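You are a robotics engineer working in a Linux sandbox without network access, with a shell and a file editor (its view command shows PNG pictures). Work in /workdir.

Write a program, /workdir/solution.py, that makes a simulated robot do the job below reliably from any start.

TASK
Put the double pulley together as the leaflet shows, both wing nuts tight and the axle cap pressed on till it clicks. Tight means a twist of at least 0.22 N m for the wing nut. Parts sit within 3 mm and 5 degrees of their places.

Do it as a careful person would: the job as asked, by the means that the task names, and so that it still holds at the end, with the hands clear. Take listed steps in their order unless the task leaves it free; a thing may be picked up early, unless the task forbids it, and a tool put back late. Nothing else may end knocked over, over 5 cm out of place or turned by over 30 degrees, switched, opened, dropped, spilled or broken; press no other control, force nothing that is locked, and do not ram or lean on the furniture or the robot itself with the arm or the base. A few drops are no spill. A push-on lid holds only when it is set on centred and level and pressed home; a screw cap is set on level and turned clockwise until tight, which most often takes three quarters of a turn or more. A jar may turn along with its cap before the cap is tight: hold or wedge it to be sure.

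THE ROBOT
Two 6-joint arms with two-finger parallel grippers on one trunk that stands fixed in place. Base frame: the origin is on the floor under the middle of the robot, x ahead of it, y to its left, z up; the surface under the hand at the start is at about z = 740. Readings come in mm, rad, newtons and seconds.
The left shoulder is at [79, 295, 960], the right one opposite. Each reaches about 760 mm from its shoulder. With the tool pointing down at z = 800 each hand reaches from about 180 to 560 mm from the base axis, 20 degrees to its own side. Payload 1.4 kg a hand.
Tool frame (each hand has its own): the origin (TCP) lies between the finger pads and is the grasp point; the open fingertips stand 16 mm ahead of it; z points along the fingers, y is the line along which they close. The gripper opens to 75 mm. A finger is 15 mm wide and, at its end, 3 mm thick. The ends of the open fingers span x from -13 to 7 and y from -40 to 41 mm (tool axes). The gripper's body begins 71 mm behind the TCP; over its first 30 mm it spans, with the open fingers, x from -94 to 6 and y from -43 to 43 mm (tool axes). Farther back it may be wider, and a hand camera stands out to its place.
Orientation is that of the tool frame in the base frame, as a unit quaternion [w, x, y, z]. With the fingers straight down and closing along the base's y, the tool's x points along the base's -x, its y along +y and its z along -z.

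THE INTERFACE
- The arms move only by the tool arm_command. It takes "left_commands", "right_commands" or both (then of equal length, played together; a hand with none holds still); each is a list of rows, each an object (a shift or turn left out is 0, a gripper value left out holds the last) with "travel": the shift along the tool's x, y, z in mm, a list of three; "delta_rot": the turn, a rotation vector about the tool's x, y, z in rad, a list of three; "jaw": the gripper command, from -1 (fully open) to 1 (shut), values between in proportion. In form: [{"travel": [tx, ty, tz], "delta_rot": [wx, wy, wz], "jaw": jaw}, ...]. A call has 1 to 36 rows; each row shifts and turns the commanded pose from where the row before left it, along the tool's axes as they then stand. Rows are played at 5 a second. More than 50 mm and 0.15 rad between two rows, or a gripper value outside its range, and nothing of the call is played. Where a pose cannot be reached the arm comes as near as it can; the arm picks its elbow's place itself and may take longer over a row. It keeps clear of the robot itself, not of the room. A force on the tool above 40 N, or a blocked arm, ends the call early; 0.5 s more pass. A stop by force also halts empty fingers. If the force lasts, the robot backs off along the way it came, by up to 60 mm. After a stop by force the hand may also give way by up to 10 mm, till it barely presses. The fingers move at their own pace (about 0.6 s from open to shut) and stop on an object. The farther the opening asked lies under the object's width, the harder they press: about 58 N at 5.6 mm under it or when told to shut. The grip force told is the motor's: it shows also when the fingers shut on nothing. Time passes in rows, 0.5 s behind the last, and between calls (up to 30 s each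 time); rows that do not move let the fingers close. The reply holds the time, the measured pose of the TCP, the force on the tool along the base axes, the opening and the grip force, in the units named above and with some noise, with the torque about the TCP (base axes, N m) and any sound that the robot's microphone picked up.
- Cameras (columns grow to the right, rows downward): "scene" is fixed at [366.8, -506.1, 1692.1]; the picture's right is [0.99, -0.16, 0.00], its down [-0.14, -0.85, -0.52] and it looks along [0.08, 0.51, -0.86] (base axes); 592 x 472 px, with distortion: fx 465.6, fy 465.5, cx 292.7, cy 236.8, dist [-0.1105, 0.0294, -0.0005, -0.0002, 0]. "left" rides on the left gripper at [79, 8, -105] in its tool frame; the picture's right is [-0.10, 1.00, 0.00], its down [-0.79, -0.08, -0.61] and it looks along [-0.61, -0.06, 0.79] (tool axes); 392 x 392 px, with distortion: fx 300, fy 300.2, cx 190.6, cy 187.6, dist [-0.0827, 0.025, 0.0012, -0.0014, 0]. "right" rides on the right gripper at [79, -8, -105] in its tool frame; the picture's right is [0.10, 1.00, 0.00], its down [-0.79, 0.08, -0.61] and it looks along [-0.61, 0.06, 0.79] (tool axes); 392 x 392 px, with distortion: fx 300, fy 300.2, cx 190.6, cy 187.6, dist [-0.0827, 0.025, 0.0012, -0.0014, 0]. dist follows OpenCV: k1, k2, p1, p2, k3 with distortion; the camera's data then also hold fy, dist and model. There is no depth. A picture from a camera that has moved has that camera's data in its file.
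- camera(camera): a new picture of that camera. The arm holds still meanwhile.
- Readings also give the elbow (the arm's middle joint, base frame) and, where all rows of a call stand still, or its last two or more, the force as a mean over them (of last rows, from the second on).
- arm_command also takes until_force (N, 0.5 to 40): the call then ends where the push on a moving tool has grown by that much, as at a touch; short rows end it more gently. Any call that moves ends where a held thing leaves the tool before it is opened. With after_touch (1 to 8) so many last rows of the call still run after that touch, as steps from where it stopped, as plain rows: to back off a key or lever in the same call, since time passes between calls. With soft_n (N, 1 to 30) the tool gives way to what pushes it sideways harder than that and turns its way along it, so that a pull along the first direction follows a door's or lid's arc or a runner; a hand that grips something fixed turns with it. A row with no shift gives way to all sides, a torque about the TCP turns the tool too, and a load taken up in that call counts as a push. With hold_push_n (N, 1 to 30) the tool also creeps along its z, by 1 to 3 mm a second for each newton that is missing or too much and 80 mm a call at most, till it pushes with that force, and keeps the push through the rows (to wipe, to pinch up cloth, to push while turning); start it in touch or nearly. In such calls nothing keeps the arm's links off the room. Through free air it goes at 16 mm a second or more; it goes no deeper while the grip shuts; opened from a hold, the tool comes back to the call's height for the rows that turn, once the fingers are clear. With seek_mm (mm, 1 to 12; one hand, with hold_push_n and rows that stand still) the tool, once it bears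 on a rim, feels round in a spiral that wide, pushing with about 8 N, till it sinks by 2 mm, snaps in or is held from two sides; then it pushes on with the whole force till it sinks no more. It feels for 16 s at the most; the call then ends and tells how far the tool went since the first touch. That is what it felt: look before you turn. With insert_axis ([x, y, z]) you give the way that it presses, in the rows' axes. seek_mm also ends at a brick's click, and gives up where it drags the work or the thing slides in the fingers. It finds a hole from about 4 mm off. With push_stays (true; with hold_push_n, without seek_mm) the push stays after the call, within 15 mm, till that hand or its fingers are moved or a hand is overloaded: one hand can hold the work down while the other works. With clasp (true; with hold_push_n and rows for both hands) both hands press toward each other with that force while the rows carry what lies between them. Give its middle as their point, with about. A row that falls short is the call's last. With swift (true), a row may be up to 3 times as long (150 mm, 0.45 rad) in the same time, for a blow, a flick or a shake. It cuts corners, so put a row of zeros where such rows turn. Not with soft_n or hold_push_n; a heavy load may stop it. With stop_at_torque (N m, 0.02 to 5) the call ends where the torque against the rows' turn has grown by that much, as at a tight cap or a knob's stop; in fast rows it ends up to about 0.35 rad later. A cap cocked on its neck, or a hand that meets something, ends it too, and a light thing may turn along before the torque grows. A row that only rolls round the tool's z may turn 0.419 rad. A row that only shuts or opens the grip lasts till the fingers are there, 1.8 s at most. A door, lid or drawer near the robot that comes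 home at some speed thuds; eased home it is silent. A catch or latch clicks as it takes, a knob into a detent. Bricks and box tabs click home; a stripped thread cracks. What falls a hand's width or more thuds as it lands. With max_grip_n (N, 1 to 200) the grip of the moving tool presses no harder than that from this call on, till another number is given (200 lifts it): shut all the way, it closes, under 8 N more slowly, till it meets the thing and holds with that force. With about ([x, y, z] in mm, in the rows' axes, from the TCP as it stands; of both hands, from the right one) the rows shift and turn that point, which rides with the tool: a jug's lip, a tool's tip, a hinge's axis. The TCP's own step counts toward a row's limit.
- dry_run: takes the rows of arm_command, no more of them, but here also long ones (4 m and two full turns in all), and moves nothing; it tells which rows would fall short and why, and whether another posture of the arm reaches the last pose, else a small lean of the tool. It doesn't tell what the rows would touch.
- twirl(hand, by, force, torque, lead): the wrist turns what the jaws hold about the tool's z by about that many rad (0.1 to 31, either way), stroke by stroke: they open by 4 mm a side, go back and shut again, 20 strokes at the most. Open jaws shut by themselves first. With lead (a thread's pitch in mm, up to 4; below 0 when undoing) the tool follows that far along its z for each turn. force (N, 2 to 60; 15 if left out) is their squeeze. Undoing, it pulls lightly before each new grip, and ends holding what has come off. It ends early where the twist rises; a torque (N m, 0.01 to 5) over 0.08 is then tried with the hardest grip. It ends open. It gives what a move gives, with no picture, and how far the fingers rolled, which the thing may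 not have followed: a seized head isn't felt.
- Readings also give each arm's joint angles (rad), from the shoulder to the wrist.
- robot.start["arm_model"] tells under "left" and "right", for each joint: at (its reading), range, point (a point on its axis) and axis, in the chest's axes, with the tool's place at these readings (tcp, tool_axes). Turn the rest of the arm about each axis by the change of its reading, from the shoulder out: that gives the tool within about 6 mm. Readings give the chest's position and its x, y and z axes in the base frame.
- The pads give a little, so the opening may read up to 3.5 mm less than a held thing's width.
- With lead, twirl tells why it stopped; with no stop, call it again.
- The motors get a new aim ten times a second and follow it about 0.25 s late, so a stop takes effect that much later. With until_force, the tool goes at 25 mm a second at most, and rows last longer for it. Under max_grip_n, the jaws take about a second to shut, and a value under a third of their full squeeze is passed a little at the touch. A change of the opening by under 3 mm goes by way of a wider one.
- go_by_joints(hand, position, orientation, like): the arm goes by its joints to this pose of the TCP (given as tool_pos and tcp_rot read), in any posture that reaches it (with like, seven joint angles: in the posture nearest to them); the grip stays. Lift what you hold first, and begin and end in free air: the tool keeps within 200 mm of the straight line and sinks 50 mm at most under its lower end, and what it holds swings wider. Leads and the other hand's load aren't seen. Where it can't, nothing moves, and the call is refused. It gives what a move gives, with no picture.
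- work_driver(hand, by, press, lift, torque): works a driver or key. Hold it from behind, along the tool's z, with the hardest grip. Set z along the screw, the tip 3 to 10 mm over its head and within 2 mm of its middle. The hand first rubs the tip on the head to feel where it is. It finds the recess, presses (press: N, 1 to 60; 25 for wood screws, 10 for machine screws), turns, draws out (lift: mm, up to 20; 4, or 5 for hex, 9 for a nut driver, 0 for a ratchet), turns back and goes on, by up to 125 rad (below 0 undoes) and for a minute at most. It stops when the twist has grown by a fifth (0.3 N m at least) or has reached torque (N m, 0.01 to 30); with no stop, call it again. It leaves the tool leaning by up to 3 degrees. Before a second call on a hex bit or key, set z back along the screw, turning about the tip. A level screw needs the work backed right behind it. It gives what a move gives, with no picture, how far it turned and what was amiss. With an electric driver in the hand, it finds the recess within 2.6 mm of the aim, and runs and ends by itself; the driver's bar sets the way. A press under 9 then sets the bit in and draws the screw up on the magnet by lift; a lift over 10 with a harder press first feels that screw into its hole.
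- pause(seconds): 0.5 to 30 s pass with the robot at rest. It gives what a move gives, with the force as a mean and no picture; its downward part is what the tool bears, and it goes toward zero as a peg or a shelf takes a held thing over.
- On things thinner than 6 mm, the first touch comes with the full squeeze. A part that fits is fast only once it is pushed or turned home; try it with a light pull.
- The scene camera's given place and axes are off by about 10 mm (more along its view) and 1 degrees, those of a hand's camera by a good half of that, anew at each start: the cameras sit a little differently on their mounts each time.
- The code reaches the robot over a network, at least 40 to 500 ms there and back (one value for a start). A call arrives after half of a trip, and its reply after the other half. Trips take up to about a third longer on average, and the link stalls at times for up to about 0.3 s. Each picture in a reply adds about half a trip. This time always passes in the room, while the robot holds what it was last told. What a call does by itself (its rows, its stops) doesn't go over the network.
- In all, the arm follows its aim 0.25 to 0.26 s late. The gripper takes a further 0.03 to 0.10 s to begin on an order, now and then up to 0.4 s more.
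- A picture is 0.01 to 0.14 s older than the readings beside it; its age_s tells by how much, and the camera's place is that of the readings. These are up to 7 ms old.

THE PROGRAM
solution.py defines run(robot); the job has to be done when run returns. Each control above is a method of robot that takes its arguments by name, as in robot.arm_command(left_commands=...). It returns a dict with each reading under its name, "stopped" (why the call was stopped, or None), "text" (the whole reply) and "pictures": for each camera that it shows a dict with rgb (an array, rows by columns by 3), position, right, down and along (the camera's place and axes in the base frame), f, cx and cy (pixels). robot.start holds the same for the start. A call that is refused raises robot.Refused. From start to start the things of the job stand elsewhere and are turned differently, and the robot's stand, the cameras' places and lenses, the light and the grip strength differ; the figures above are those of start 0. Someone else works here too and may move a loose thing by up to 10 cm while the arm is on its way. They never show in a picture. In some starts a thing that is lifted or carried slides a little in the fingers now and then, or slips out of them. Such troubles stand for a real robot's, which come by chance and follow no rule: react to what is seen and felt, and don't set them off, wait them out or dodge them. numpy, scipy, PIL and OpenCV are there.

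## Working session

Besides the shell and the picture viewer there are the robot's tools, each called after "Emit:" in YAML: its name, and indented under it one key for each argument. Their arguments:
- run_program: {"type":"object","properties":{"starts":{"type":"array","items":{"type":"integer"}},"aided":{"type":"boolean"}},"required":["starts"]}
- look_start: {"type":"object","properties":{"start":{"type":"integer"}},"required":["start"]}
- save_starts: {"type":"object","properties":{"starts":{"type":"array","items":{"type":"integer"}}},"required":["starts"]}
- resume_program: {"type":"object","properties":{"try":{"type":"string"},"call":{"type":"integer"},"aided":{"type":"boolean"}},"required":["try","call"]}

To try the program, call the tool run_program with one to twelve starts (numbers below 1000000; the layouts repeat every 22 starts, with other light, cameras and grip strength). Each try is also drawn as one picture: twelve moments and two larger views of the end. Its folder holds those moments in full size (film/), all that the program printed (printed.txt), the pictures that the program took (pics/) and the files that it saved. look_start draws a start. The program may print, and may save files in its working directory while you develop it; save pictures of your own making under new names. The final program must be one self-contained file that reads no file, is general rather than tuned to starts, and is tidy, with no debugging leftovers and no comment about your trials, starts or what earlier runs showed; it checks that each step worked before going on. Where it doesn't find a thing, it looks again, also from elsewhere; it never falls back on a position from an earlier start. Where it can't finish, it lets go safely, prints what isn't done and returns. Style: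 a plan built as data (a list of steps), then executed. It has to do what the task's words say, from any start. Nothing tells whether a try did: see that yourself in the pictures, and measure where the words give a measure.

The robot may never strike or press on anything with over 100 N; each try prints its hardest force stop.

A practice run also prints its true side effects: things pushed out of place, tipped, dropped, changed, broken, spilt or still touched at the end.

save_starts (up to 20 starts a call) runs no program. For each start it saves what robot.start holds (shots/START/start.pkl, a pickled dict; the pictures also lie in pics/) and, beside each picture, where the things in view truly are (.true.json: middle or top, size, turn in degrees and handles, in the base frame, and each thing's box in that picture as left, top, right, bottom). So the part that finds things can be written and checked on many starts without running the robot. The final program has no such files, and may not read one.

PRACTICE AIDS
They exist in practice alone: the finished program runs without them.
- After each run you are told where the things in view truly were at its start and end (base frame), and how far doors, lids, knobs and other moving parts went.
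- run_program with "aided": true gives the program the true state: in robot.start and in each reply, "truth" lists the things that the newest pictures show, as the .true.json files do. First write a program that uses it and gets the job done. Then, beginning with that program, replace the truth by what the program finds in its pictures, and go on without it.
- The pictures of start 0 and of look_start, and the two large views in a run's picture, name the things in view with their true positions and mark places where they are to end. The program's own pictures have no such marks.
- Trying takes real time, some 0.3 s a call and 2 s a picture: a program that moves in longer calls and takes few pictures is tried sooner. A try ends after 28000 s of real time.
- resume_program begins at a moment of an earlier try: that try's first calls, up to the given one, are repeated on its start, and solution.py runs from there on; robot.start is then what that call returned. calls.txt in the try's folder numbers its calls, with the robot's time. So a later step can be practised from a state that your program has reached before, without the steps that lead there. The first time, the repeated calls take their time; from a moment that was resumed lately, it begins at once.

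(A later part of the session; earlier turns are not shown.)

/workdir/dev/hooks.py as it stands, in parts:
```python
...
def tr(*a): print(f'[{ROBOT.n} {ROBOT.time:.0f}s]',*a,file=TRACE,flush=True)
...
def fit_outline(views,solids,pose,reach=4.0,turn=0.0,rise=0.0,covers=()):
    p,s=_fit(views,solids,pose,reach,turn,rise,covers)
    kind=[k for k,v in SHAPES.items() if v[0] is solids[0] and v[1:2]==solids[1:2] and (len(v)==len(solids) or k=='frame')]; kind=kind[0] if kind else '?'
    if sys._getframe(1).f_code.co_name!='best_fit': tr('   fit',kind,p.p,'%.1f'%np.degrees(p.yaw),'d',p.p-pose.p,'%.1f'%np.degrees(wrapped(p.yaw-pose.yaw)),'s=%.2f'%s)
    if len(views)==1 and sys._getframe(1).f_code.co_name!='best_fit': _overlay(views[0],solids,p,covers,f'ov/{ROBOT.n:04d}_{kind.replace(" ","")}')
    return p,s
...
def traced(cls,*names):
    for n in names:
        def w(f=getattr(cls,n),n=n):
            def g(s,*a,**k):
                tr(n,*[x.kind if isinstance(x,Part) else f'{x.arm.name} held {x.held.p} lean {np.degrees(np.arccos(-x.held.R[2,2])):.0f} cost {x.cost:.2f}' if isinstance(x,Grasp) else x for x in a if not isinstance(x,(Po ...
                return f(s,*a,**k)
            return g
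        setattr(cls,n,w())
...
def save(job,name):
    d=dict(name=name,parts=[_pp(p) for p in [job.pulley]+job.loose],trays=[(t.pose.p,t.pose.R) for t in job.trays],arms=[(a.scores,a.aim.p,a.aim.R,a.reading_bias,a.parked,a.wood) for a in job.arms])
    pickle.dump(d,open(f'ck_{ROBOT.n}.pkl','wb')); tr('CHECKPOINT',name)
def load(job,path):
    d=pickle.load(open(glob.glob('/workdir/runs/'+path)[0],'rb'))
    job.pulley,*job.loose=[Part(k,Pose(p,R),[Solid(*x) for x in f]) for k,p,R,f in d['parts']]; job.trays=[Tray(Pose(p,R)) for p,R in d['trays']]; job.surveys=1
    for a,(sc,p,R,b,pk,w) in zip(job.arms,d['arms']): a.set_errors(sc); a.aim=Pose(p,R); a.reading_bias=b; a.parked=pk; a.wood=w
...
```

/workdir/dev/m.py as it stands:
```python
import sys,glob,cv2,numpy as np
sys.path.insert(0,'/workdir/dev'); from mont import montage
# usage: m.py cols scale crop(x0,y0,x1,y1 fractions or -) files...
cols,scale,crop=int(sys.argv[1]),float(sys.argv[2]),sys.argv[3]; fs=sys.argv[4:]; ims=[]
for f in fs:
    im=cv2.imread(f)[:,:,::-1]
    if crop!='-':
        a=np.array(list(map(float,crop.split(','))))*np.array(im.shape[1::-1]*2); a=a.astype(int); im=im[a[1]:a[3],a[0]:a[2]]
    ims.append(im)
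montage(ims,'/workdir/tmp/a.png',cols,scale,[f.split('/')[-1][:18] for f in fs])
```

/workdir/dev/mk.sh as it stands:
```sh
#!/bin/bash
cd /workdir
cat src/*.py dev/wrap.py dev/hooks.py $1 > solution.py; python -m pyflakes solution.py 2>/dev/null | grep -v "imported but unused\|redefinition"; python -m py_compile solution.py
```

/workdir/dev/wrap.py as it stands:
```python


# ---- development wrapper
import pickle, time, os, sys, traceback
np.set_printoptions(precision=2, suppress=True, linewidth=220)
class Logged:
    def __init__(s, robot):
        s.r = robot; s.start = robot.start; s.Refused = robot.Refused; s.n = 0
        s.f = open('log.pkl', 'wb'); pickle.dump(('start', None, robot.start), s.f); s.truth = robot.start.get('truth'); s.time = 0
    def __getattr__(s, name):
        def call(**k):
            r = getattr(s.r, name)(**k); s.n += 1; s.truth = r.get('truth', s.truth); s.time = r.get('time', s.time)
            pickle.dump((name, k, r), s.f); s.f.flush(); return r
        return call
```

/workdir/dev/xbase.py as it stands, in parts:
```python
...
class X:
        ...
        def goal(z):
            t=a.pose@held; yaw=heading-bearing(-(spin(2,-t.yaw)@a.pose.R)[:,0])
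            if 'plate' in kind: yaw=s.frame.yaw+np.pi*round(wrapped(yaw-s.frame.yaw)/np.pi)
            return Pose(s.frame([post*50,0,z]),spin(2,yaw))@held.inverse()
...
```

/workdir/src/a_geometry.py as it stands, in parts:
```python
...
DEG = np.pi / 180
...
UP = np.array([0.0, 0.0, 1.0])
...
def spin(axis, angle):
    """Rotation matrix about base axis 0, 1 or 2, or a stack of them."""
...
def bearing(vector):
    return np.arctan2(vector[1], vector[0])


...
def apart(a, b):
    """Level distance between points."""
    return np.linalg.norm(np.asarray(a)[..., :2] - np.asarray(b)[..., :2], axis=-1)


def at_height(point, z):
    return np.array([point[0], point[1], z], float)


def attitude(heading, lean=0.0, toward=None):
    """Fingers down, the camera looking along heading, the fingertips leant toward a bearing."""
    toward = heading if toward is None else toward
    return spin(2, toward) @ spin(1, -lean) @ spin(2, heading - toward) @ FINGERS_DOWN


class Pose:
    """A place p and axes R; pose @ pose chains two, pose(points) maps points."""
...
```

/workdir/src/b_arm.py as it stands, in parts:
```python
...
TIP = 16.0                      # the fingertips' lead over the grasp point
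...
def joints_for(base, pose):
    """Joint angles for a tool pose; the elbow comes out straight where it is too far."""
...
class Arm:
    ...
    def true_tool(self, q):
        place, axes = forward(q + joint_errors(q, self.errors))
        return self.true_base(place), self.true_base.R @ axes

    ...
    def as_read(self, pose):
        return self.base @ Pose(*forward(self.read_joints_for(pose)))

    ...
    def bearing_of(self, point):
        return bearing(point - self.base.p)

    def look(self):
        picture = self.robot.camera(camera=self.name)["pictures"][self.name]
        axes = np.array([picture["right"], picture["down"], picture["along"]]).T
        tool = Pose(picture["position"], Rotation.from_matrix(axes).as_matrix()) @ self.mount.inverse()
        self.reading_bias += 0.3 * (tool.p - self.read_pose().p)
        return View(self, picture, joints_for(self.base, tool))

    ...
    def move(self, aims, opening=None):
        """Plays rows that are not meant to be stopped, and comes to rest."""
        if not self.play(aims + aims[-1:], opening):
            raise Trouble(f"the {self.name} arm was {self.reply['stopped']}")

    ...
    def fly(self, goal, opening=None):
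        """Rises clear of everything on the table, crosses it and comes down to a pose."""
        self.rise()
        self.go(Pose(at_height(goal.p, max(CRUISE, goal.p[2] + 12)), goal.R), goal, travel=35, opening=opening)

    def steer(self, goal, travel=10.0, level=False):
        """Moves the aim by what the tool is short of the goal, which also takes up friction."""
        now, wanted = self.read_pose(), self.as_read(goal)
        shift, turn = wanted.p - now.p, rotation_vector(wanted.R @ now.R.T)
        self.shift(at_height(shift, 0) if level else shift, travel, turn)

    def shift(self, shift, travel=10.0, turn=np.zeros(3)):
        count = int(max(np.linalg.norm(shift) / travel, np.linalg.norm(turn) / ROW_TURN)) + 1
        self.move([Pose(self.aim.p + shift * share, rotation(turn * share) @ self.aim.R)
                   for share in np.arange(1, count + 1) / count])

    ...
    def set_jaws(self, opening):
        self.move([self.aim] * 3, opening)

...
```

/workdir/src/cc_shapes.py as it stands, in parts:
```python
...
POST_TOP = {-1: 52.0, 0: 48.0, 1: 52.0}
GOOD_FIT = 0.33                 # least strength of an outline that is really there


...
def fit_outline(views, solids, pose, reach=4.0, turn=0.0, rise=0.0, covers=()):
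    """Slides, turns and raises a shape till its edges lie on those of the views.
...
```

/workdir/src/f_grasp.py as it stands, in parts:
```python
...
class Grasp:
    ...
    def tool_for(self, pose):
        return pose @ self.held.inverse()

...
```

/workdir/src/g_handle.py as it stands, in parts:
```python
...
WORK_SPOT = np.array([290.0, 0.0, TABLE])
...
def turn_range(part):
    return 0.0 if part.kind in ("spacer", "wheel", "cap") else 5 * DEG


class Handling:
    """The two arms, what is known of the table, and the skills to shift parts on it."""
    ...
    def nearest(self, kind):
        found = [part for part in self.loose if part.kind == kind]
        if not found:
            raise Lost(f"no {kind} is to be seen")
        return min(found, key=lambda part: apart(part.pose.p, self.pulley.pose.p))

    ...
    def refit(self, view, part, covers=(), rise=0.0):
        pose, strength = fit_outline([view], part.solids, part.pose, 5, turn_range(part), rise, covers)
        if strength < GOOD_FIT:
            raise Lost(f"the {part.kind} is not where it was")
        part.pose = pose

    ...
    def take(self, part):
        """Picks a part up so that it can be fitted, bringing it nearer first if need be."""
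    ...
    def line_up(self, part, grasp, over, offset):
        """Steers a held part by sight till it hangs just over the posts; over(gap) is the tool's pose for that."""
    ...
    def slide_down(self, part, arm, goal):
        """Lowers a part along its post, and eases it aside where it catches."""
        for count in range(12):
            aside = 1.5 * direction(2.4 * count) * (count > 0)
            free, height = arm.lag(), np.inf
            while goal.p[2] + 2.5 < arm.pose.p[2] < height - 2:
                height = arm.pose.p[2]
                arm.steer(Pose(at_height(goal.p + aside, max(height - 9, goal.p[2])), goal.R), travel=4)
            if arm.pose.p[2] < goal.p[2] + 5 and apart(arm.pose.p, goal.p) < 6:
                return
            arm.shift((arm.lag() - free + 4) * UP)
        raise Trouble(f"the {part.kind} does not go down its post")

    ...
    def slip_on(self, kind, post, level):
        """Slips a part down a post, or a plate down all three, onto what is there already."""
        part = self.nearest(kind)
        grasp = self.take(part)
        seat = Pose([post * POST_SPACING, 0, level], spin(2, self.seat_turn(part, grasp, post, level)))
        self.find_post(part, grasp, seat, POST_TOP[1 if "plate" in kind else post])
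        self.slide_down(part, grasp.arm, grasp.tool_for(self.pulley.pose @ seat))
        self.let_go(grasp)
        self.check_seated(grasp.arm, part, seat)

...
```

```bash
cd /workdir; tail -n 42 runs/013_start2/trace.txt | cut -c1-200; echo; tail -n 32 runs/013_start7/trace.txt | cut -c1-200; grep -h -A14 "CHECKPOINT survey" runs/013_start2/trace.txt; python dev/m.py 3 0.6 - $(ls runs/013_start2/ov/* | tail -n 3) $(ls runs/013_start7/ov/* | tail -n 3)
```

```text
[152 236s]       l fly 32 [521.2   62.3  791.67] h-116.9 lag [-0.91  0.91  3.65] F [0.1 0.3 0.5] Mz -0.01 w 34.6  
[153 236s]    fit spacer [522.64  61.46 740.  ] 0.0 d [0.5  0.05 0.  ] 0.0 s=0.63
[154 238s]       l steer 3 [524.4   62.04 772.8 ] h-117.3 lag [0.9  1.62 4.44] F [ 1.1 -0.9 -0.8] Mz 0.02 w 34.6  
[155 239s]       l steer 3 [522.37  61.29 762.31] h-117.5 lag [0.64 1.43 4.76] F [-0.3 -0.5 -0.4] Mz -0.03 w 34.6  
[156 240s]       l touch_down 3 [522.94  61.22 758.1 ] h-117.5 lag [1.24 1.33 4.56] F [-0.3 -0.4 -0.2] Mz 0.06 w 34.6  
[157 241s]       l touch_down 3 [522.93  60.36 756.19] h-117.5 lag [1.24 0.43 6.66] F [-0.3  0.2  1.5] Mz 0.02 w 34.6  
[158 242s]       l touch_down 3 [523.13  60.56 755.99] h-117.5 lag [ 1.44  0.63 10.46] F [-0.2 -0.1  4.5] Mz 0.0 w 34.6  
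[159 244s]       l pick_up 4 [521.45  61.46 755.83] h-117.4 lag [-0.26  1.53 10.26] F [-0.8  0.4  1.9] Mz 0.01 w 14.7  
[159 244s] find_post spacer left held [ 0.55  0.   15.85] lean 0 cost 0.68 52.0
[160 246s]       l rise 7 [521.79  61.42 850.91] h-117.5 lag [ 2.15 -0.96  0.97] F [-0.2  0.7 -1.2] Mz -0.03 w 14.7  
[161 252s]       l fly 29 [291.42  47.28 837.15] h1.8 lag [ 1.12 -0.77  4.32] F [0.  0.1 0.2] Mz 0.01 w 14.7  
[161 252s] line_up spacer left held [ 0.55  0.   15.85] lean 0 cost 0.68 [0. 0. 0.]
[162 253s]       l steer 3 [290.45  48.86 817.22] h2.0 lag [ 1.31 -0.05  2.68] F [-0.6 -0.1  1. ] Mz 0.03 w 14.7  
[163 253s]    fit spacer [289.86  48.7  801.39] 119.3 d [ 0.1  -0.15  0.  ] 0.0 s=0.59
[163 253s]    fit frame [290.75  -0.52 739.4 ] 88.6 d [1.61 1.39 0.4 ] -0.7 s=0.56
[164 254s]       l steer 2 [289.24  50.12 811.69] h1.6 lag [-1.96  0.4   1.1 ] F [-0.8  0.1  0.3] Mz 0.02 w 14.7  
[165 255s]       l steer 2 [293.35  48.74 811.15] h1.2 lag [-0.98 -0.51  2.53] F [-0.4 -0.6  0.1] Mz 0.04 w 14.7  
[166 255s]    fit spacer [292.71  48.38 795.26] 118.5 d [0.  0.3 0. ] 0.0 s=0.54
[166 255s]    fit frame [291.14  -0.2  738.9 ] 88.8 d [ 0.39  0.32 -0.5 ] 0.2 s=0.56
[167 256s]       l steer 2 [292.39  48.91 810.85] h1.2 lag [-1.32 -1.41  2.22] F [-0.9  0.3  0.4] Mz -0.02 w 14.7  
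[168 256s]    fit spacer [291.97  48.87 795.04] 118.5 d [ 0.   -0.25  0.  ] 0.0 s=0.53
[168 256s]    fit frame [290.99   0.06 738.5 ] 88.7 d [-0.15  0.26 -0.4 ] -0.1 s=0.56
[169 258s]       l steer 2 [292.97  49.61 810.97] h1.2 lag [-0.94 -1.93  2.33] F [0.1 0.1 0.1] Mz -0.02 w 14.7  
[170 258s]    fit spacer [292.49  49.53 795.06] 118.6 d [0.  0.1 0. ] 0.0 s=0.55
[170 258s]    fit frame [290.85   0.21 738.8 ] 88.7 d [-0.15  0.16  0.3 ] 0.0 s=0.57
[171 259s]       l steer 2 [292.25  49.89 810.65] h1.3 lag [-1.15 -2.27  2.01] F [ 0.6 -1.6 -0.1] Mz -0.01 w 14.7  
[172 261s]       l find_post 6 [292.22  50.72 800.6 ] h1.4 lag [-1.15 -1.57  3.91] F [ 0.8  0.  -0.3] Mz -0.03 w 14.7  
[172 261s] slide_down spacer <<run_path>.Arm object at 0x7fd3e350eba0>
[173 262s]       l steer 4 [292.4   50.53 792.73] h1.4 lag [-1.2  -1.25  5.04] F [-0.8 -0.3  3.8] Mz 0.01 w 14.7  
[174 263s]       l steer 4 [292.38  50.34 792.23] h1.3 lag [-1.27 -1.01 13.57] F [0.  0.3 7.1] Mz 0.03 w 14.7  
[175 264s]       l slide_down 3 [292.1   50.42 793.03] h1.4 lag [-1.57 -0.91  0.71] F [-0.4  1.  -0.1] Mz -0.01 w 14.7  
[176 266s]       l steer 4 [292.26  50.26 792.51] h1.2 lag [-0.63 -1.78  9.26] F [ 0.8 -0.6  6. ] Mz 0.0 w 14.7  
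[177 267s]       l slide_down 3 [291.77  51.81 794.44] h1.3 lag [-1.13 -0.18 -1.39] F [ 0.7 -0.7 -0.2] Mz 0.02 w 14.7  
[178 268s]       l steer 4 [291.3   50.   789.54] h1.2 lag [-2.41  1.13  2.72] F [-0.5 -0.4  0.5] Mz 0.0 w 14.7  
[179 270s]       l steer 4 [291.5   49.21 780.87] h1.2 lag [-3.49  1.62  3.04] F [ 0.1  0.2 -0.1] Mz -0.02 w 14.7  
[180 271s]       l steer 4 [293.47  49.52 772.42] h1.3 lag [-2.61  2.43  3.57] F [-1.1  1.3  0.2] Mz 0.04 w 14.7  
[181 272s]       l steer 4 [293.02  48.5  762.73] h1.2 lag [-2.15  2.16  2.89] F [-0.2  0.6 -0.6] Mz 0.02 w 14.7  
[182 274s]       l steer 3 [292.56  48.3  760.46] h1.2 lag [-2.21  1.75  4.71] F [-2.2  0.9  2.8] Mz 0.0 w 14.7  
[183 275s]       l let_go 4 [292.55  48.01 760.46] h1.2 lag [-2.21  1.45  4.71] F [-0.3 -0.8  1.2] Mz -0.01 w 27.6  
[184 276s]       l let_go 4 [294.4   46.24 786.4 ] h1.2 lag [-0.41  0.05 -1.19] F [ 0.8 -0.7 -0.6] Mz -0.04 w 27.6  
[184 276s] check_seated <<run_path>.Arm object at 0x7fd3e350eba0> spacer
[185 276s]    fit frame [290.27  -3.17 740.7 ] 83.1 d [-0.57 -3.38  1.9 ] -5.6 s=0.32

[182 290s]       r let_go 4 [289.66  46.58 762.29] h4.1 lag [ 0.57 -0.71  2.72] F [-0.3 -0.5  0.5] Mz 0.02 w 28.3  
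[183 291s]       r let_go 4 [288.83  45.19 786.96] h4.1 lag [-0.13 -2.21 -4.68] F [ 0.5 -0.2  0.6] Mz 0.0 w 28.3  
[183 291s] check_seated <<run_path>.Arm object at 0x7f4600392d50> spacer
[184 291s]    fit frame [289.08  -3.99 740.2 ] 90.0 d [ 0.1  -0.18  0.5 ] 0.0 s=0.60
[184 291s]    fit ? [289.28  -3.79 740.2 ] 90.0 d [0.2 0.2 0. ] 0.0 s=0.58
[184 291s] CHECKPOINT spacer
[184 291s] slip_on wheel 0 4
[184 291s] pick_up wheel left held [ 4.7   0.   17.12] lean 32 cost 2.72
[185 294s]       r rise 5 [289.42  44.48 844.49] h4.1 lag [ 0.47 -0.62 -5.34] F [ 0.3 -0.4 -0.7] Mz 0.02 w 28.3  
[186 300s]       r fly 31 [ 251.   -490.59  921.16] h-45.1 lag [0.06 0.31 1.15] F [-0.9  1.7 -0.4] Mz -0.05 w 74.8  
[187 308s]       l fly 33 [638.9  131.87 794.05] h-16.1 lag [1.02 0.85 5.03] F [-0.2  0.4  0.1] Mz 0.0 w 70.0  
[188 308s]    fit wheel [641.84 128.58 740.  ] 0.0 d [-0.85 -1.1   0.  ] 0.0 s=0.45
[189 309s]       l steer 4 [637.33 130.3  773.08] h-16.2 lag [1.27 1.17 5.24] F [-0.6  0.5  0.3] Mz -0.02 w 70.0  
[190 311s]       l steer 3 [637.23 129.65 762.86] h-16.2 lag [1.54 0.82 5.08] F [-0.2  0.2  1.1] Mz -0.01 w 70.0  
[191 312s]       l touch_down 3 [636.79 129.72 757.66] h-16.2 lag [1.14 0.82 3.88] F [-0.8 -0.4 -0.4] Mz -0.02 w 70.0  
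[192 313s]       l touch_down 3 [636.67 129.75 756.06] h-16.2 lag [1.04 0.82 6.28] F [-1.   0.6  2.2] Mz 0.03 w 70.0  
[193 314s]       l touch_down 3 [636.66 129.75 755.76] h-16.2 lag [1.04 0.82 9.98] F [-1.6  0.7  3. ] Mz 0.07 w 70.0  
[194 316s]       l pick_up 4 [641.32 128.06 756.16] h-16.5 lag [ 5.74 -0.88 10.48] F [0.3 0.4 2.1] Mz -0.05 w 49.6  
[194 316s] put_down wheel left held [ 9.2   0.   14.79] lean 33 cost 2.72
[195 318s]       l rise 7 [639.28 128.99 841.46] h-16.4 lag [-2.05  0.83 -8.56] F [-0.3  0.4 -0.7] Mz -0.03 w 49.6  
[196 322s]       l fly 13 [429.9  179.62 783.53] h-17.9 lag [ 0.21 -0.42  1.12] F [ 0.4 -0.2  0.4] Mz 0.0 w 49.6  
[197 323s]       l steer 3 [429.45 179.96 764.5 ] h-17.8 lag [-0.01 -0.52  1.19] F [-0.2  0.1 -0.7] Mz 0.03 w 49.6  
[198 324s]       l touch_down 3 [427.86 180.35 759.14] h-17.8 lag [-1.51 -0.22 -0.21] F [-0.6  0.  -0.6] Mz -0.02 w 49.6  
[199 326s]       l touch_down 3 [429.71 179.59 757.82] h-17.8 lag [ 0.39 -1.02  2.49] F [ 0.2 -1.1  0.4] Mz 0.01 w 49.6  
[200 327s]       l touch_down 3 [432.87 178.79 757.69] h-17.8 lag [ 3.59 -1.82  6.39] F [-1.2  0.5  4. ] Mz 0.01 w 49.6  
[201 328s]       l put_down 2 [432.98 179.08 757.89] h-17.8 lag [ 3.69 -1.52  2.59] F [0.3 0.2 1.9] Mz 0.0 w 49.6  
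[202 330s]       l let_go 4 [431.96 179.5  757.11] h-17.8 lag [ 2.69 -1.12  1.79] F [-0.1  0.2  2.3] Mz 0.02 w 63.6  
[203 331s]       l let_go 4 [428.18 180.62 783.96] h-17.8 lag [-1.61  0.48 -3.31] F [ 0.1  1.  -0.3] Mz -0.01 w 63.6  
[203 331s] pick_up wheel left held [ 0.  0. 16.] lean 0 cost 0.39
[204 333s]       l rise 5 [427.56 181.61 846.01] h-17.7 lag [-0.59  0.95 -4.  ] F [-0.9  0.2  0.4] Mz -0.04 w 63.6  
[205 336s]       l fly 10 [434.64 178.12 790.9 ] h-18.1 lag [ 1.23 -0.44  2.91] F [0.  0.1 0.6] Mz 0.0 w 69.6  
[206 336s]    fit wheel [435.74 181.31 740.  ] -1.4 d [2.35 2.7  0.  ] 0.0 s=0.32
[90 112s] CHECKPOINT survey
[90 112s] frame [390.59 191.34 740.  ] 99
 eye plate [433.73 436.9  758.  ] -92
 cheek plate [539.32 437.96 758.  ] -93
 wing nut [608.67 107.11 740.  ] 60
 wheel [ 474.5  -356.09  740.  ] 0
 spacer [ 620.78 -336.27  740.  ] 0
 spacer [628.55  42.98 740.  ] 0
 wheel [ 435.05 -229.74  744.  ] 0
 spacer [ 333.04 -158.47  740.  ] 0
 spacer [522.14  61.41 740.  ] 0
 wing nut [671.02 -72.47 740.  ] 72
 wing nut [361.62 334.28 744.  ] 120
 cap [ 558.15 -187.65  744.  ] 0
```

View /workdir/tmp/a.png

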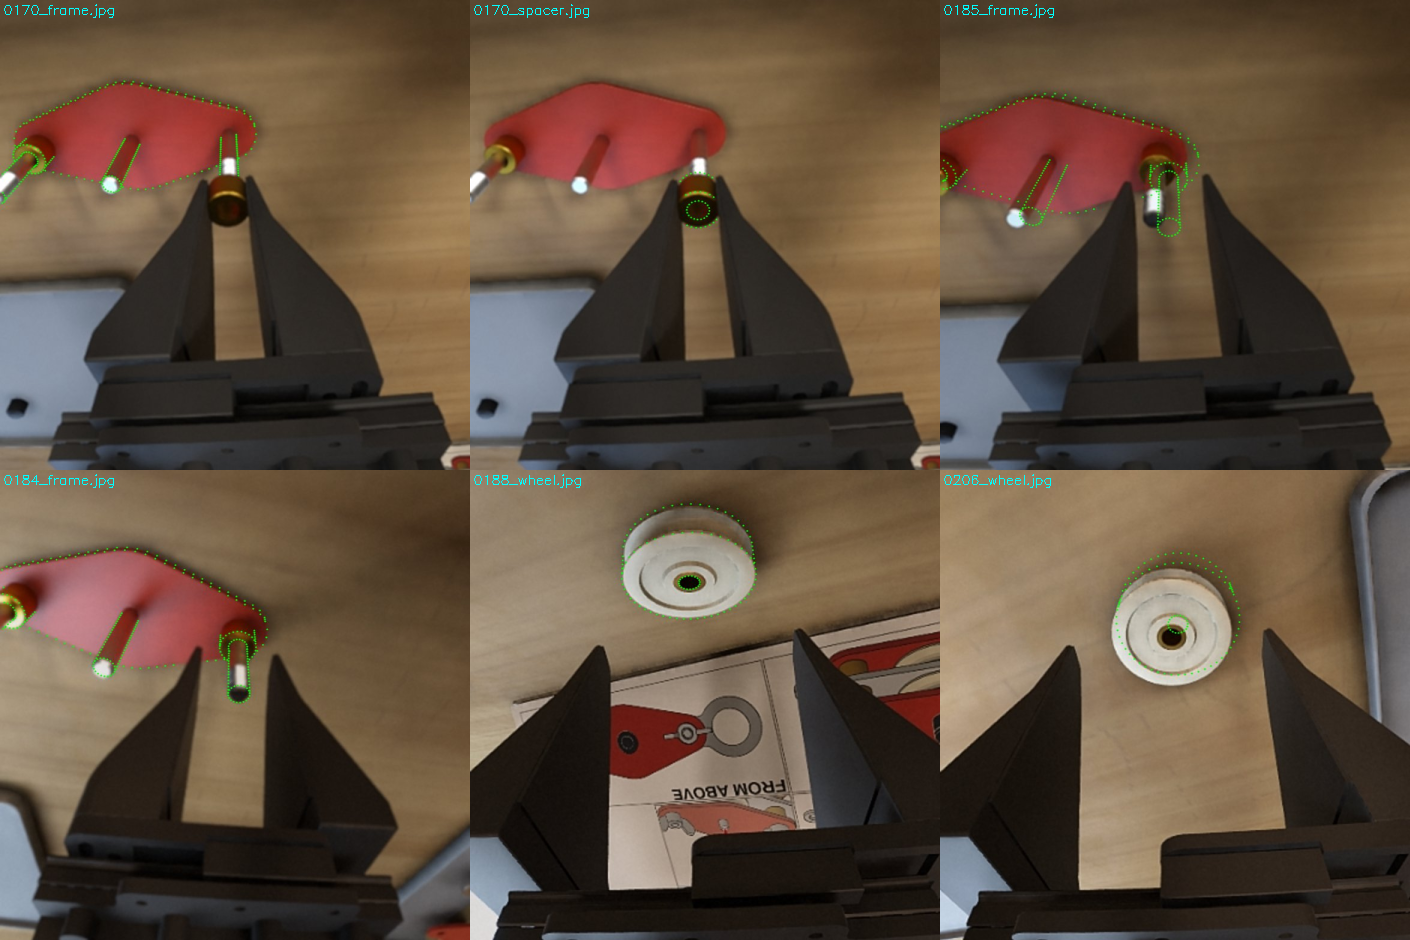

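```bash
cd /workdir; for r in runs/013_*; do echo $r $(stat -c %y $r/ck_90.pkl $r/trace.txt $r/film.png | cut -c12-19) $(ls -tr --time-style=full-iso -l $r/pics | sed -n 2p | cut -c30-70); done; for r in 4 9; do grep -E "slip_on|line_up|find_post [0-9]|slide_down|fit \?|CHECK" runs/013_start$r/trace.txt | cut -c1-110 | awk '/line_up/{n++;next} /slide_down [0-9]/{c++;next} /slip_on/{name=$4" "$5;n=0;c=0} /fit \?/{print name,"taps",n,"catches",c,$NF}'; done; grep -A45 "slip_on cheek" runs/013_start9/trace.txt | cut -c1-170 | tail -n 36
```

```text
runs/013_start2 09:29:44 09:35:56 00:00:00 46 1970-01-01 00:00:00.000000000 +0000 21
runs/013_start4 09:31:05 09:52:13 00:00:00 28 1970-01-01 00:00:00.000000000 +0000 40
runs/013_start7 09:29:54 09:38:06 00:00:00 65 1970-01-01 00:00:00.000000000 +0000 23
runs/013_start9 09:30:54 09:54:34 00:00:00 20 1970-01-01 00:00:00.000000000 +0000 44
spacer -1 taps 1 catches 0 s=0.58
spacer 1 taps 1 catches 0 s=0.57
wheel 0 taps 2 catches 0 s=0.39
eye plate taps 1 catches 0 s=0.38
spacer -1 taps 1 catches 0 s=0.62
spacer 1 taps 2 catches 0 s=0.70
wheel 0 taps 1 catches 0 s=0.67
cheek plate taps 2 catches 0 s=0.72
spacer -1 taps 1 catches 0 s=0.57
spacer 1 taps 4 catches 0 s=0.56
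wheel 0 taps 1 catches 0 s=0.68
eye plate taps 1 catches 0 s=0.56
spacer -1 taps 1 catches 0 s=0.58
spacer 1 taps 1 catches 0 s=0.63
wheel 0 taps 1 catches 0 s=0.66
cheek plate taps 4 catches 0 s=0.70
[360 678s] find_post cheek plate left held [1.29 0.   8.29] lean 1 cost 0.63 52.0
[361 681s]       l rise 6 [541.   288.88 838.68] h83.9 lag [ -1.98   0.02 -11.55] F [ 0.2 -0.7 -2.2] Mz -0.02 w 57.9  
[362 688s]       l fly 31 [294.72   3.36 825.68] h-87.4 lag [ 3.82 -1.23 -0.95] F [ 0.2 -0.1 -1.6] Mz 0.01 w 57.9  
[362 688s] line_up cheek plate left held [1.29 0.   8.29] lean 1 cost 0.63 [0. 0. 0.]
[363 689s]       l steer 5 [222.49   5.38 814.69] h-87.7 lag [0. 0. 0.] F [ 0.5 -0.7 -0.8] Mz -0.02 w 57.9  ["left hand out of reach, approached as far as the arm can: ro
[364 689s]    fit cheek plate [222.44   5.76 805.74] 92.5 d [-0.17 -0.93 -1.  ] 0.0 s=0.73
[364 689s]    fit frame [290.9    8.14 741.2 ] -87.6 d [-0.15  2.24  0.8 ] -0.2 s=0.57
[365 692s]       l steer 4 [291.46   3.01 822.98] h-87.7 lag [ 0.38 -4.81  4.82] F [ 0.1 -1.  -1.2] Mz 0.04 w 57.9  
[366 694s]       l steer 3 [289.84   9.38 809.71] h-88.1 lag [-0.84 -3.24  5.98] F [ 0.   0.8 -0.3] Mz 0.02 w 57.9  
[367 695s]       l steer 2 [290.22  10.3  803.34] h-87.8 lag [-1.68 -0.78  4.15] F [ 0.1  0.8 -0.3] Mz -0.01 w 57.9  
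[368 696s]       l steer 2 [292.35   6.48 802.86] h-87.9 lag [-0.31 -2.22  3.95] F [-0.1  0.9 -1.6] Mz -0.03 w 57.9  
[369 698s]       l steer 2 [291.4    6.67 802.93] h-87.8 lag [ 0.05 -3.45  3.95] F [ 0.  -0.2 -0.8] Mz 0.04 w 57.9  
[370 699s]       l steer 2 [291.38   7.38 802.14] h-87.8 lag [ 0.41 -3.99  3.15] F [ 0.3  0.8 -1.5] Mz 0.01 w 57.9  
[371 701s]       l find_post 5 [290.97   7.84 800.36] h-87.8 lag [ 0.01 -3.59  9.01] F [-0.6  0.6 -0.4] Mz 0.0 w 57.9  
[372 702s]       l find_post 4 [290.75   8.91 814.22] h-87.6 lag [-0.29 -2.09 -1.19] F [-0.4  0.  -1.4] Mz 0.01 w 57.9  
[372 702s] line_up cheek plate left held [ 0.36 -0.21  9.29] lean 1 cost 0.63 [0. 0. 0.]
[373 704s]       l steer 4 [222.55   4.52 821.08] h-87.8 lag [ 1.23 -2.64 -0.64] F [ 0.2  0.1 -2.1] Mz -0.02 w 57.9  
[374 704s]    fit cheek plate [222.31   4.73 811.69] 92.5 d [0. 0. 0.] 0.0 s=0.73
[374 704s]    fit frame [290.8    8.24 741.2 ] -87.6 d [-0.1  0.1  0. ] -0.0 s=0.58
[375 707s]       l steer 4 [289.27   5.81 823.35] h-87.7 lag [-0.5  -4.83  4.42] F [-0.6  0.5 -2. ] Mz 0.0 w 57.9  
[376 708s]       l steer 3 [289.54   8.46 809.26] h-87.8 lag [-1.94 -4.3   5.15] F [ 0.  -0.6 -1. ] Mz 0.01 w 57.9  
[377 710s]       l steer 2 [290.21   9.04 804.45] h-87.8 lag [-2.71 -3.18  4.48] F [-0.7  0.4 -0.2] Mz 0.01 w 57.9  
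[378 711s]       l steer 2 [291.27   8.12 802.54] h-88.3 lag [-2.37 -3.06  2.68] F [-1.2  0.3 -0.9] Mz -0.04 w 57.9  
[379 713s]       l find_post 5 [292.49   8.64 800.45] h-88.1 lag [-1.07 -2.56  8.63] F [-1.4 -0.1  0.7] Mz 0.04 w 57.9  
[380 715s]       l find_post 4 [292.78   8.61 815.04] h-88.1 lag [-0.87 -2.16 -0.77] F [-0.5 -0.1 -1.8] Mz -0.01 w 57.9  
[380 715s] line_up cheek plate left held [ 0.36 -0.21  9.29] lean 1 cost 0.63 [0.8 0.  0. ]
[381 716s]       l steer 4 [221.26   6.09 822.83] h-87.6 lag [-0.59 -1.25  1.55] F [ 0.7 -1.8 -1.8] Mz -0.04 w 57.9  
[382 716s]    fit cheek plate [220.73   6.63 812.98] 92.5 d [-0.05  0.05  0.  ] 0.0 s=0.73
[382 716s]    fit frame [290.55   8.18 741.3 ] -87.6 d [-0.24 -0.05  0.1 ] 0.0 s=0.56
[383 719s]       l steer 4 [292.41   4.82 819.04] h-88.2 lag [ 0.19 -4.32  2.09] F [-0.8  1.2 -1.5] Mz 0.01 w 57.9  
[384 720s]       l steer 3 [290.63   8.03 809.06] h-87.8 lag [-0.78 -4.07  2.43] F [-1.9  1.1 -0.6] Mz -0.01 w 57.9  
[385 722s]       l steer 2 [292.1    6.44 806.14] h-87.9 lag [-0.27 -5.41  3.49] F [ 0.6  0.1 -0.8] Mz -0.02 w 57.9  
[386 723s]       l steer 2 [290.92   9.51 802.85] h-87.8 lag [-0.86 -3.76  0.09] F [-0.1  0.4 -1.7] Mz 0.03 w 57.9  
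[387 724s]       l steer 2 [292.07   9.04 802.65] h-87.6 lag [-0.25 -2.61 -0.01] F [ 0.7 -0.6 -1.1] Mz -0.03 w 57.9  
[388 726s]       l steer 2 [290.74   8.95 802.9 ] h-87.8 lag [-1.04 -1.55  0.19] F [-0.1  0.4 -1. ] Mz 0.0 w 57.9  
[389 728s]       l find_post 5 [292.19   7.41 801.87] h-87.7 lag [ 0.46 -3.15  7.6 ] F [ 0.  -0.1  0.1] Mz 0.0 w 57.9  
```

View /workdir/runs/013_start4/film.png

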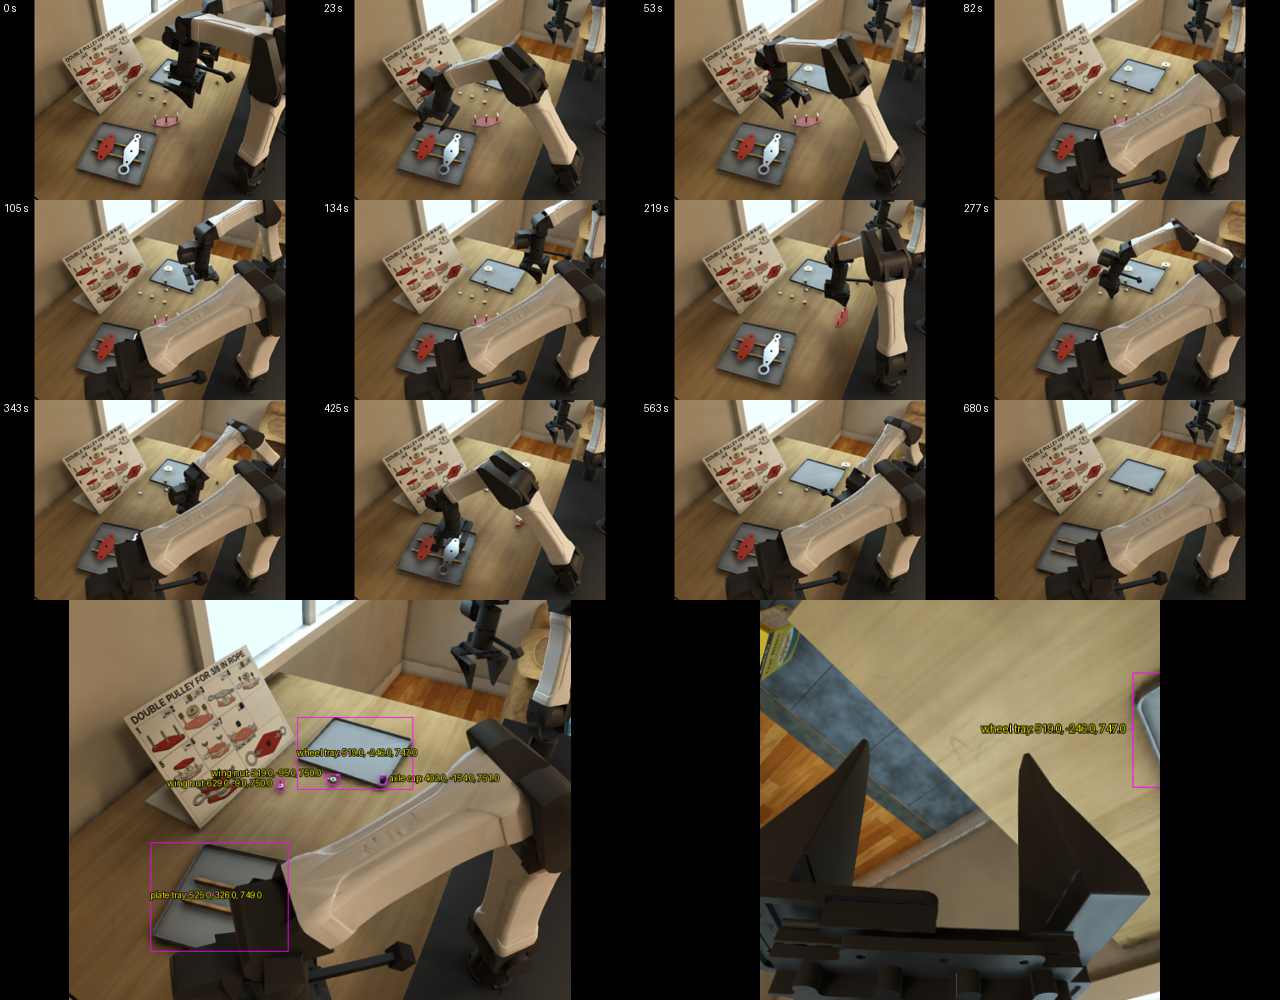

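```bash
cd /workdir; grep -h "reach" runs/013_start*/trace.txt | cut -c1-600 | head -5; python - <<'E'
p='src/g_handle.py'; s=open(p).read()
s=s.replace('''        pose, strength = fit_outline([view], part.solids, part.pose, 5, turn_range(part), rise, covers)
        if strength < GOOD_FIT:
''','''        """Corrects a part's pose from a view, searching farther round it if the outline is faint."""

        def fit(guess, reach):
            return fit_outline([view], part.solids, guess, reach, turn_range(part), rise, covers)

        pose, strength = fit(part.pose, 5)
        if strength < SURE_FIT:
            guesses = [pose] + [part.pose + [x, y, 0] for x, y in product(range(-14, 15, 7), repeat=2)]
            pose, strength = fit(max((fit(guess, 4) for guess in guesses), key=lambda found: found[1])[0], 2)
        if strength < GOOD_FIT:
''')
s=s.replace("self.slide_down(part, grasp.arm, grasp.tool_for(self.pulley.pose @ seat))","self.slide_down(part, grasp.arm, grasp.tool_for(self.pulley.pose @ seat) + 2 * UP)")
s=s.replace("if arm.pose.p[2] < goal.p[2] + 5 and","if arm.pose.p[2] < goal.p[2] + 4 and")
open(p,'w').write(s)
p='src/cc_shapes.py'; s=open(p).read()
s=s.replace("GOOD_FIT = 0.33                 # least strength of an outline that is really there\n","GOOD_FIT, SURE_FIT = 0.33, 0.45                   # strengths of outlines that may be there, and that surely are\n")
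open(p,'w').write(s)
p='dev/hooks.py'; s=open(p).read()
s=s.replace("!='best_fit'","!='best_fit' and reach!=4").replace("not isinstance(x,(Pose,View))","not isinstance(x,(Pose,View,Arm))")
open(p,'w').write(s)
E
cat > dev/x6.py <<'E'
traced(Handling,'pick_up','put_down','line_up','slip_on','find_post','slide_down','check_seated')
def peek(job,arm,post,name):
    v=arm.look(); cv2.imwrite(f'ov/{ROBOT.n:04d}_{name}.jpg',cv2.resize(v.rgb,None,fx=2,fy=2,interpolation=cv2.INTER_CUBIC)[:,:,::-1])
    try: job.refit(v,job.pulley,rise=1.0)
    except Lost: tr('lost')
    tr('TRUTH',[(t['name'],t['centre'],t['yaw'],t['foot_top_z']) for t in ROBOT.truth or [] if t['name'] in('wing nut','pulley frame','axle cap') and apart(t['centre'],WORK_SPOT)<100])
def run(robot):
    global ROBOT
    ROBOT=robot=Logged(robot); job=Handling(robot); load(job,'013_start4/ck_356.pkl')
    part=job.nearest('wing nut'); grasp=job.take(part); arm=grasp.arm
    post=min((-1,1),key=lambda p:apart(job.pulley.pose([p*50,0,0]),arm.base.p)); spot=job.pulley.pose([post*50,0,0]); out=arm.bearing_of(spot)
    turn=out+90*DEG-bearing(-grasp.tool_for(job.pulley.pose).R[:,0]); seat=Pose([post*50,0,40],spin(2,turn))
    over=lambda gap: grasp.tool_for(job.pulley.pose@Pose(at_height(seat.p,52+gap),seat.R))
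    arm.fly(over(26))
    for k in range(3):
        job.line_up(part,grasp,over,np.zeros(3)); arm.shift(-(arm.pose.p[2]-over(-8).p[2])*UP,travel=2.5); tr('GAP',arm.pose.p[2]-over(0).p[2],arm.pose.p-over(0).p); peek(job,arm,post,'tap')
        if k<2: arm.shift(24*UP)
    def turn_by(a,n):
        P=Pose(*arm.true_tool(joints_for(arm.base,arm.aim))); arm.move([arm.as_read(Pose(P.p,spin(2,a*(i+1)/n)@P.R)) for i in range(n)])
    for k in range(4): turn_by(-45*DEG,6)
    peek(job,arm,post,'turned'); arm.shift(5*UP); arm.set_jaws(52); peek(job,arm,post,'open')
    for s in range(6):
        c=at_height(job.pulley.pose([post*50,0,0]),740+45+TIP)
        turn_by(180*DEG,23); arm.steer(Pose(c,attitude(out+90*DEG))); arm.set_jaws(0)
        for k in range(2): turn_by(-90*DEG,12)
        arm.set_jaws(52); peek(job,arm,post,'open')
    save(job,'x')
E
dev/mk.sh dev/x6.py; (for i in $(seq 1 6); do sleep 60; top -b -n1 | head -12; done > tmp/top.txt 2>&1 &)
```

```text
[363 689s]       l steer 5 [222.49   5.38 814.69] h-87.7 lag [0. 0. 0.] F [ 0.5 -0.7 -0.8] Mz -0.02 w 57.9  ["left hand out of reach, approached as far as the arm can: row 4 (row 4: the arm would meet the robot's body; short by 4.0 mm and 0.0 rad)"]
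```

Emit:
resume_program:
  try: "013_start4"
  call: 356
  aided: true

```text
start 4: the program ran to its end; ended at 864 s after 87 calls; force stops 0; side effects: none; picture: runs/014_start4/film.png
truly, at the start (base frame, mm): pulley frame middle [425.0, 100.0, 766.0], turned 36.0 degrees; pulley wheel middle [409.0, -417.0, 746.0], turned -164.0 degrees; cheek plate middle [573.0, 341.0, 760.0], turned -77.0 degrees; eye plate middle [471.0, 319.0, 760.0], turned -77.0 degrees; brass spacer middle [299.0, -282.0, 747.0], turned 57.0 degrees; brass spacer middle [561.0, -13.0, 747.0], turned -53.0 degrees; pulley wheel middle [592.0, -265.0, 750.0], turned 165.0 degrees; brass spacer middle [485.0, -7.0, 747.0], turned 20.0 degrees; brass spacer middle [555.0, -156.0, 751.0], turned -10.0 degrees; wing nut middle [519.0, -95.0, 750.0], turned 58.0 degrees; wing nut middle [629.0, -9.0, 750.0], turned -64.0 degrees; axle cap middle [400.0, -155.0, 751.0], turned -104.0 degrees; wheel tray middle [518.0, -247.0, 747.0], turned -90.0 degrees; plate tray middle [525.0, 326.0, 749.0], turned -77.0 degrees
truly, at the end (base frame, mm): pulley frame middle [289.0, 4.0, 766.0], turned 69.0 degrees; pulley wheel middle [289.0, 4.0, 768.0], turned -164.0 degrees; cheek plate middle [289.0, 4.0, 778.0], turned 69.0 degrees; eye plate middle [292.0, 11.0, 760.0], turned -111.0 degrees; pulley wheel middle [289.0, 4.0, 750.0], turned -16.0 degrees; brass spacer middle [308.0, 50.0, 769.0], turned -160.0 degrees; wing nut middle [271.0, -42.0, 793.0], turned -28.0 degrees; wing nut middle [629.0, -9.0, 750.0], turned -64.0 degrees; axle cap middle [402.0, -154.0, 751.0], turned -104.0 degrees; wheel tray middle [519.0, -246.0, 747.0], turned -90.0 degrees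; plate tray middle [525.0, 326.0, 749.0], turned -77.0 degrees
```

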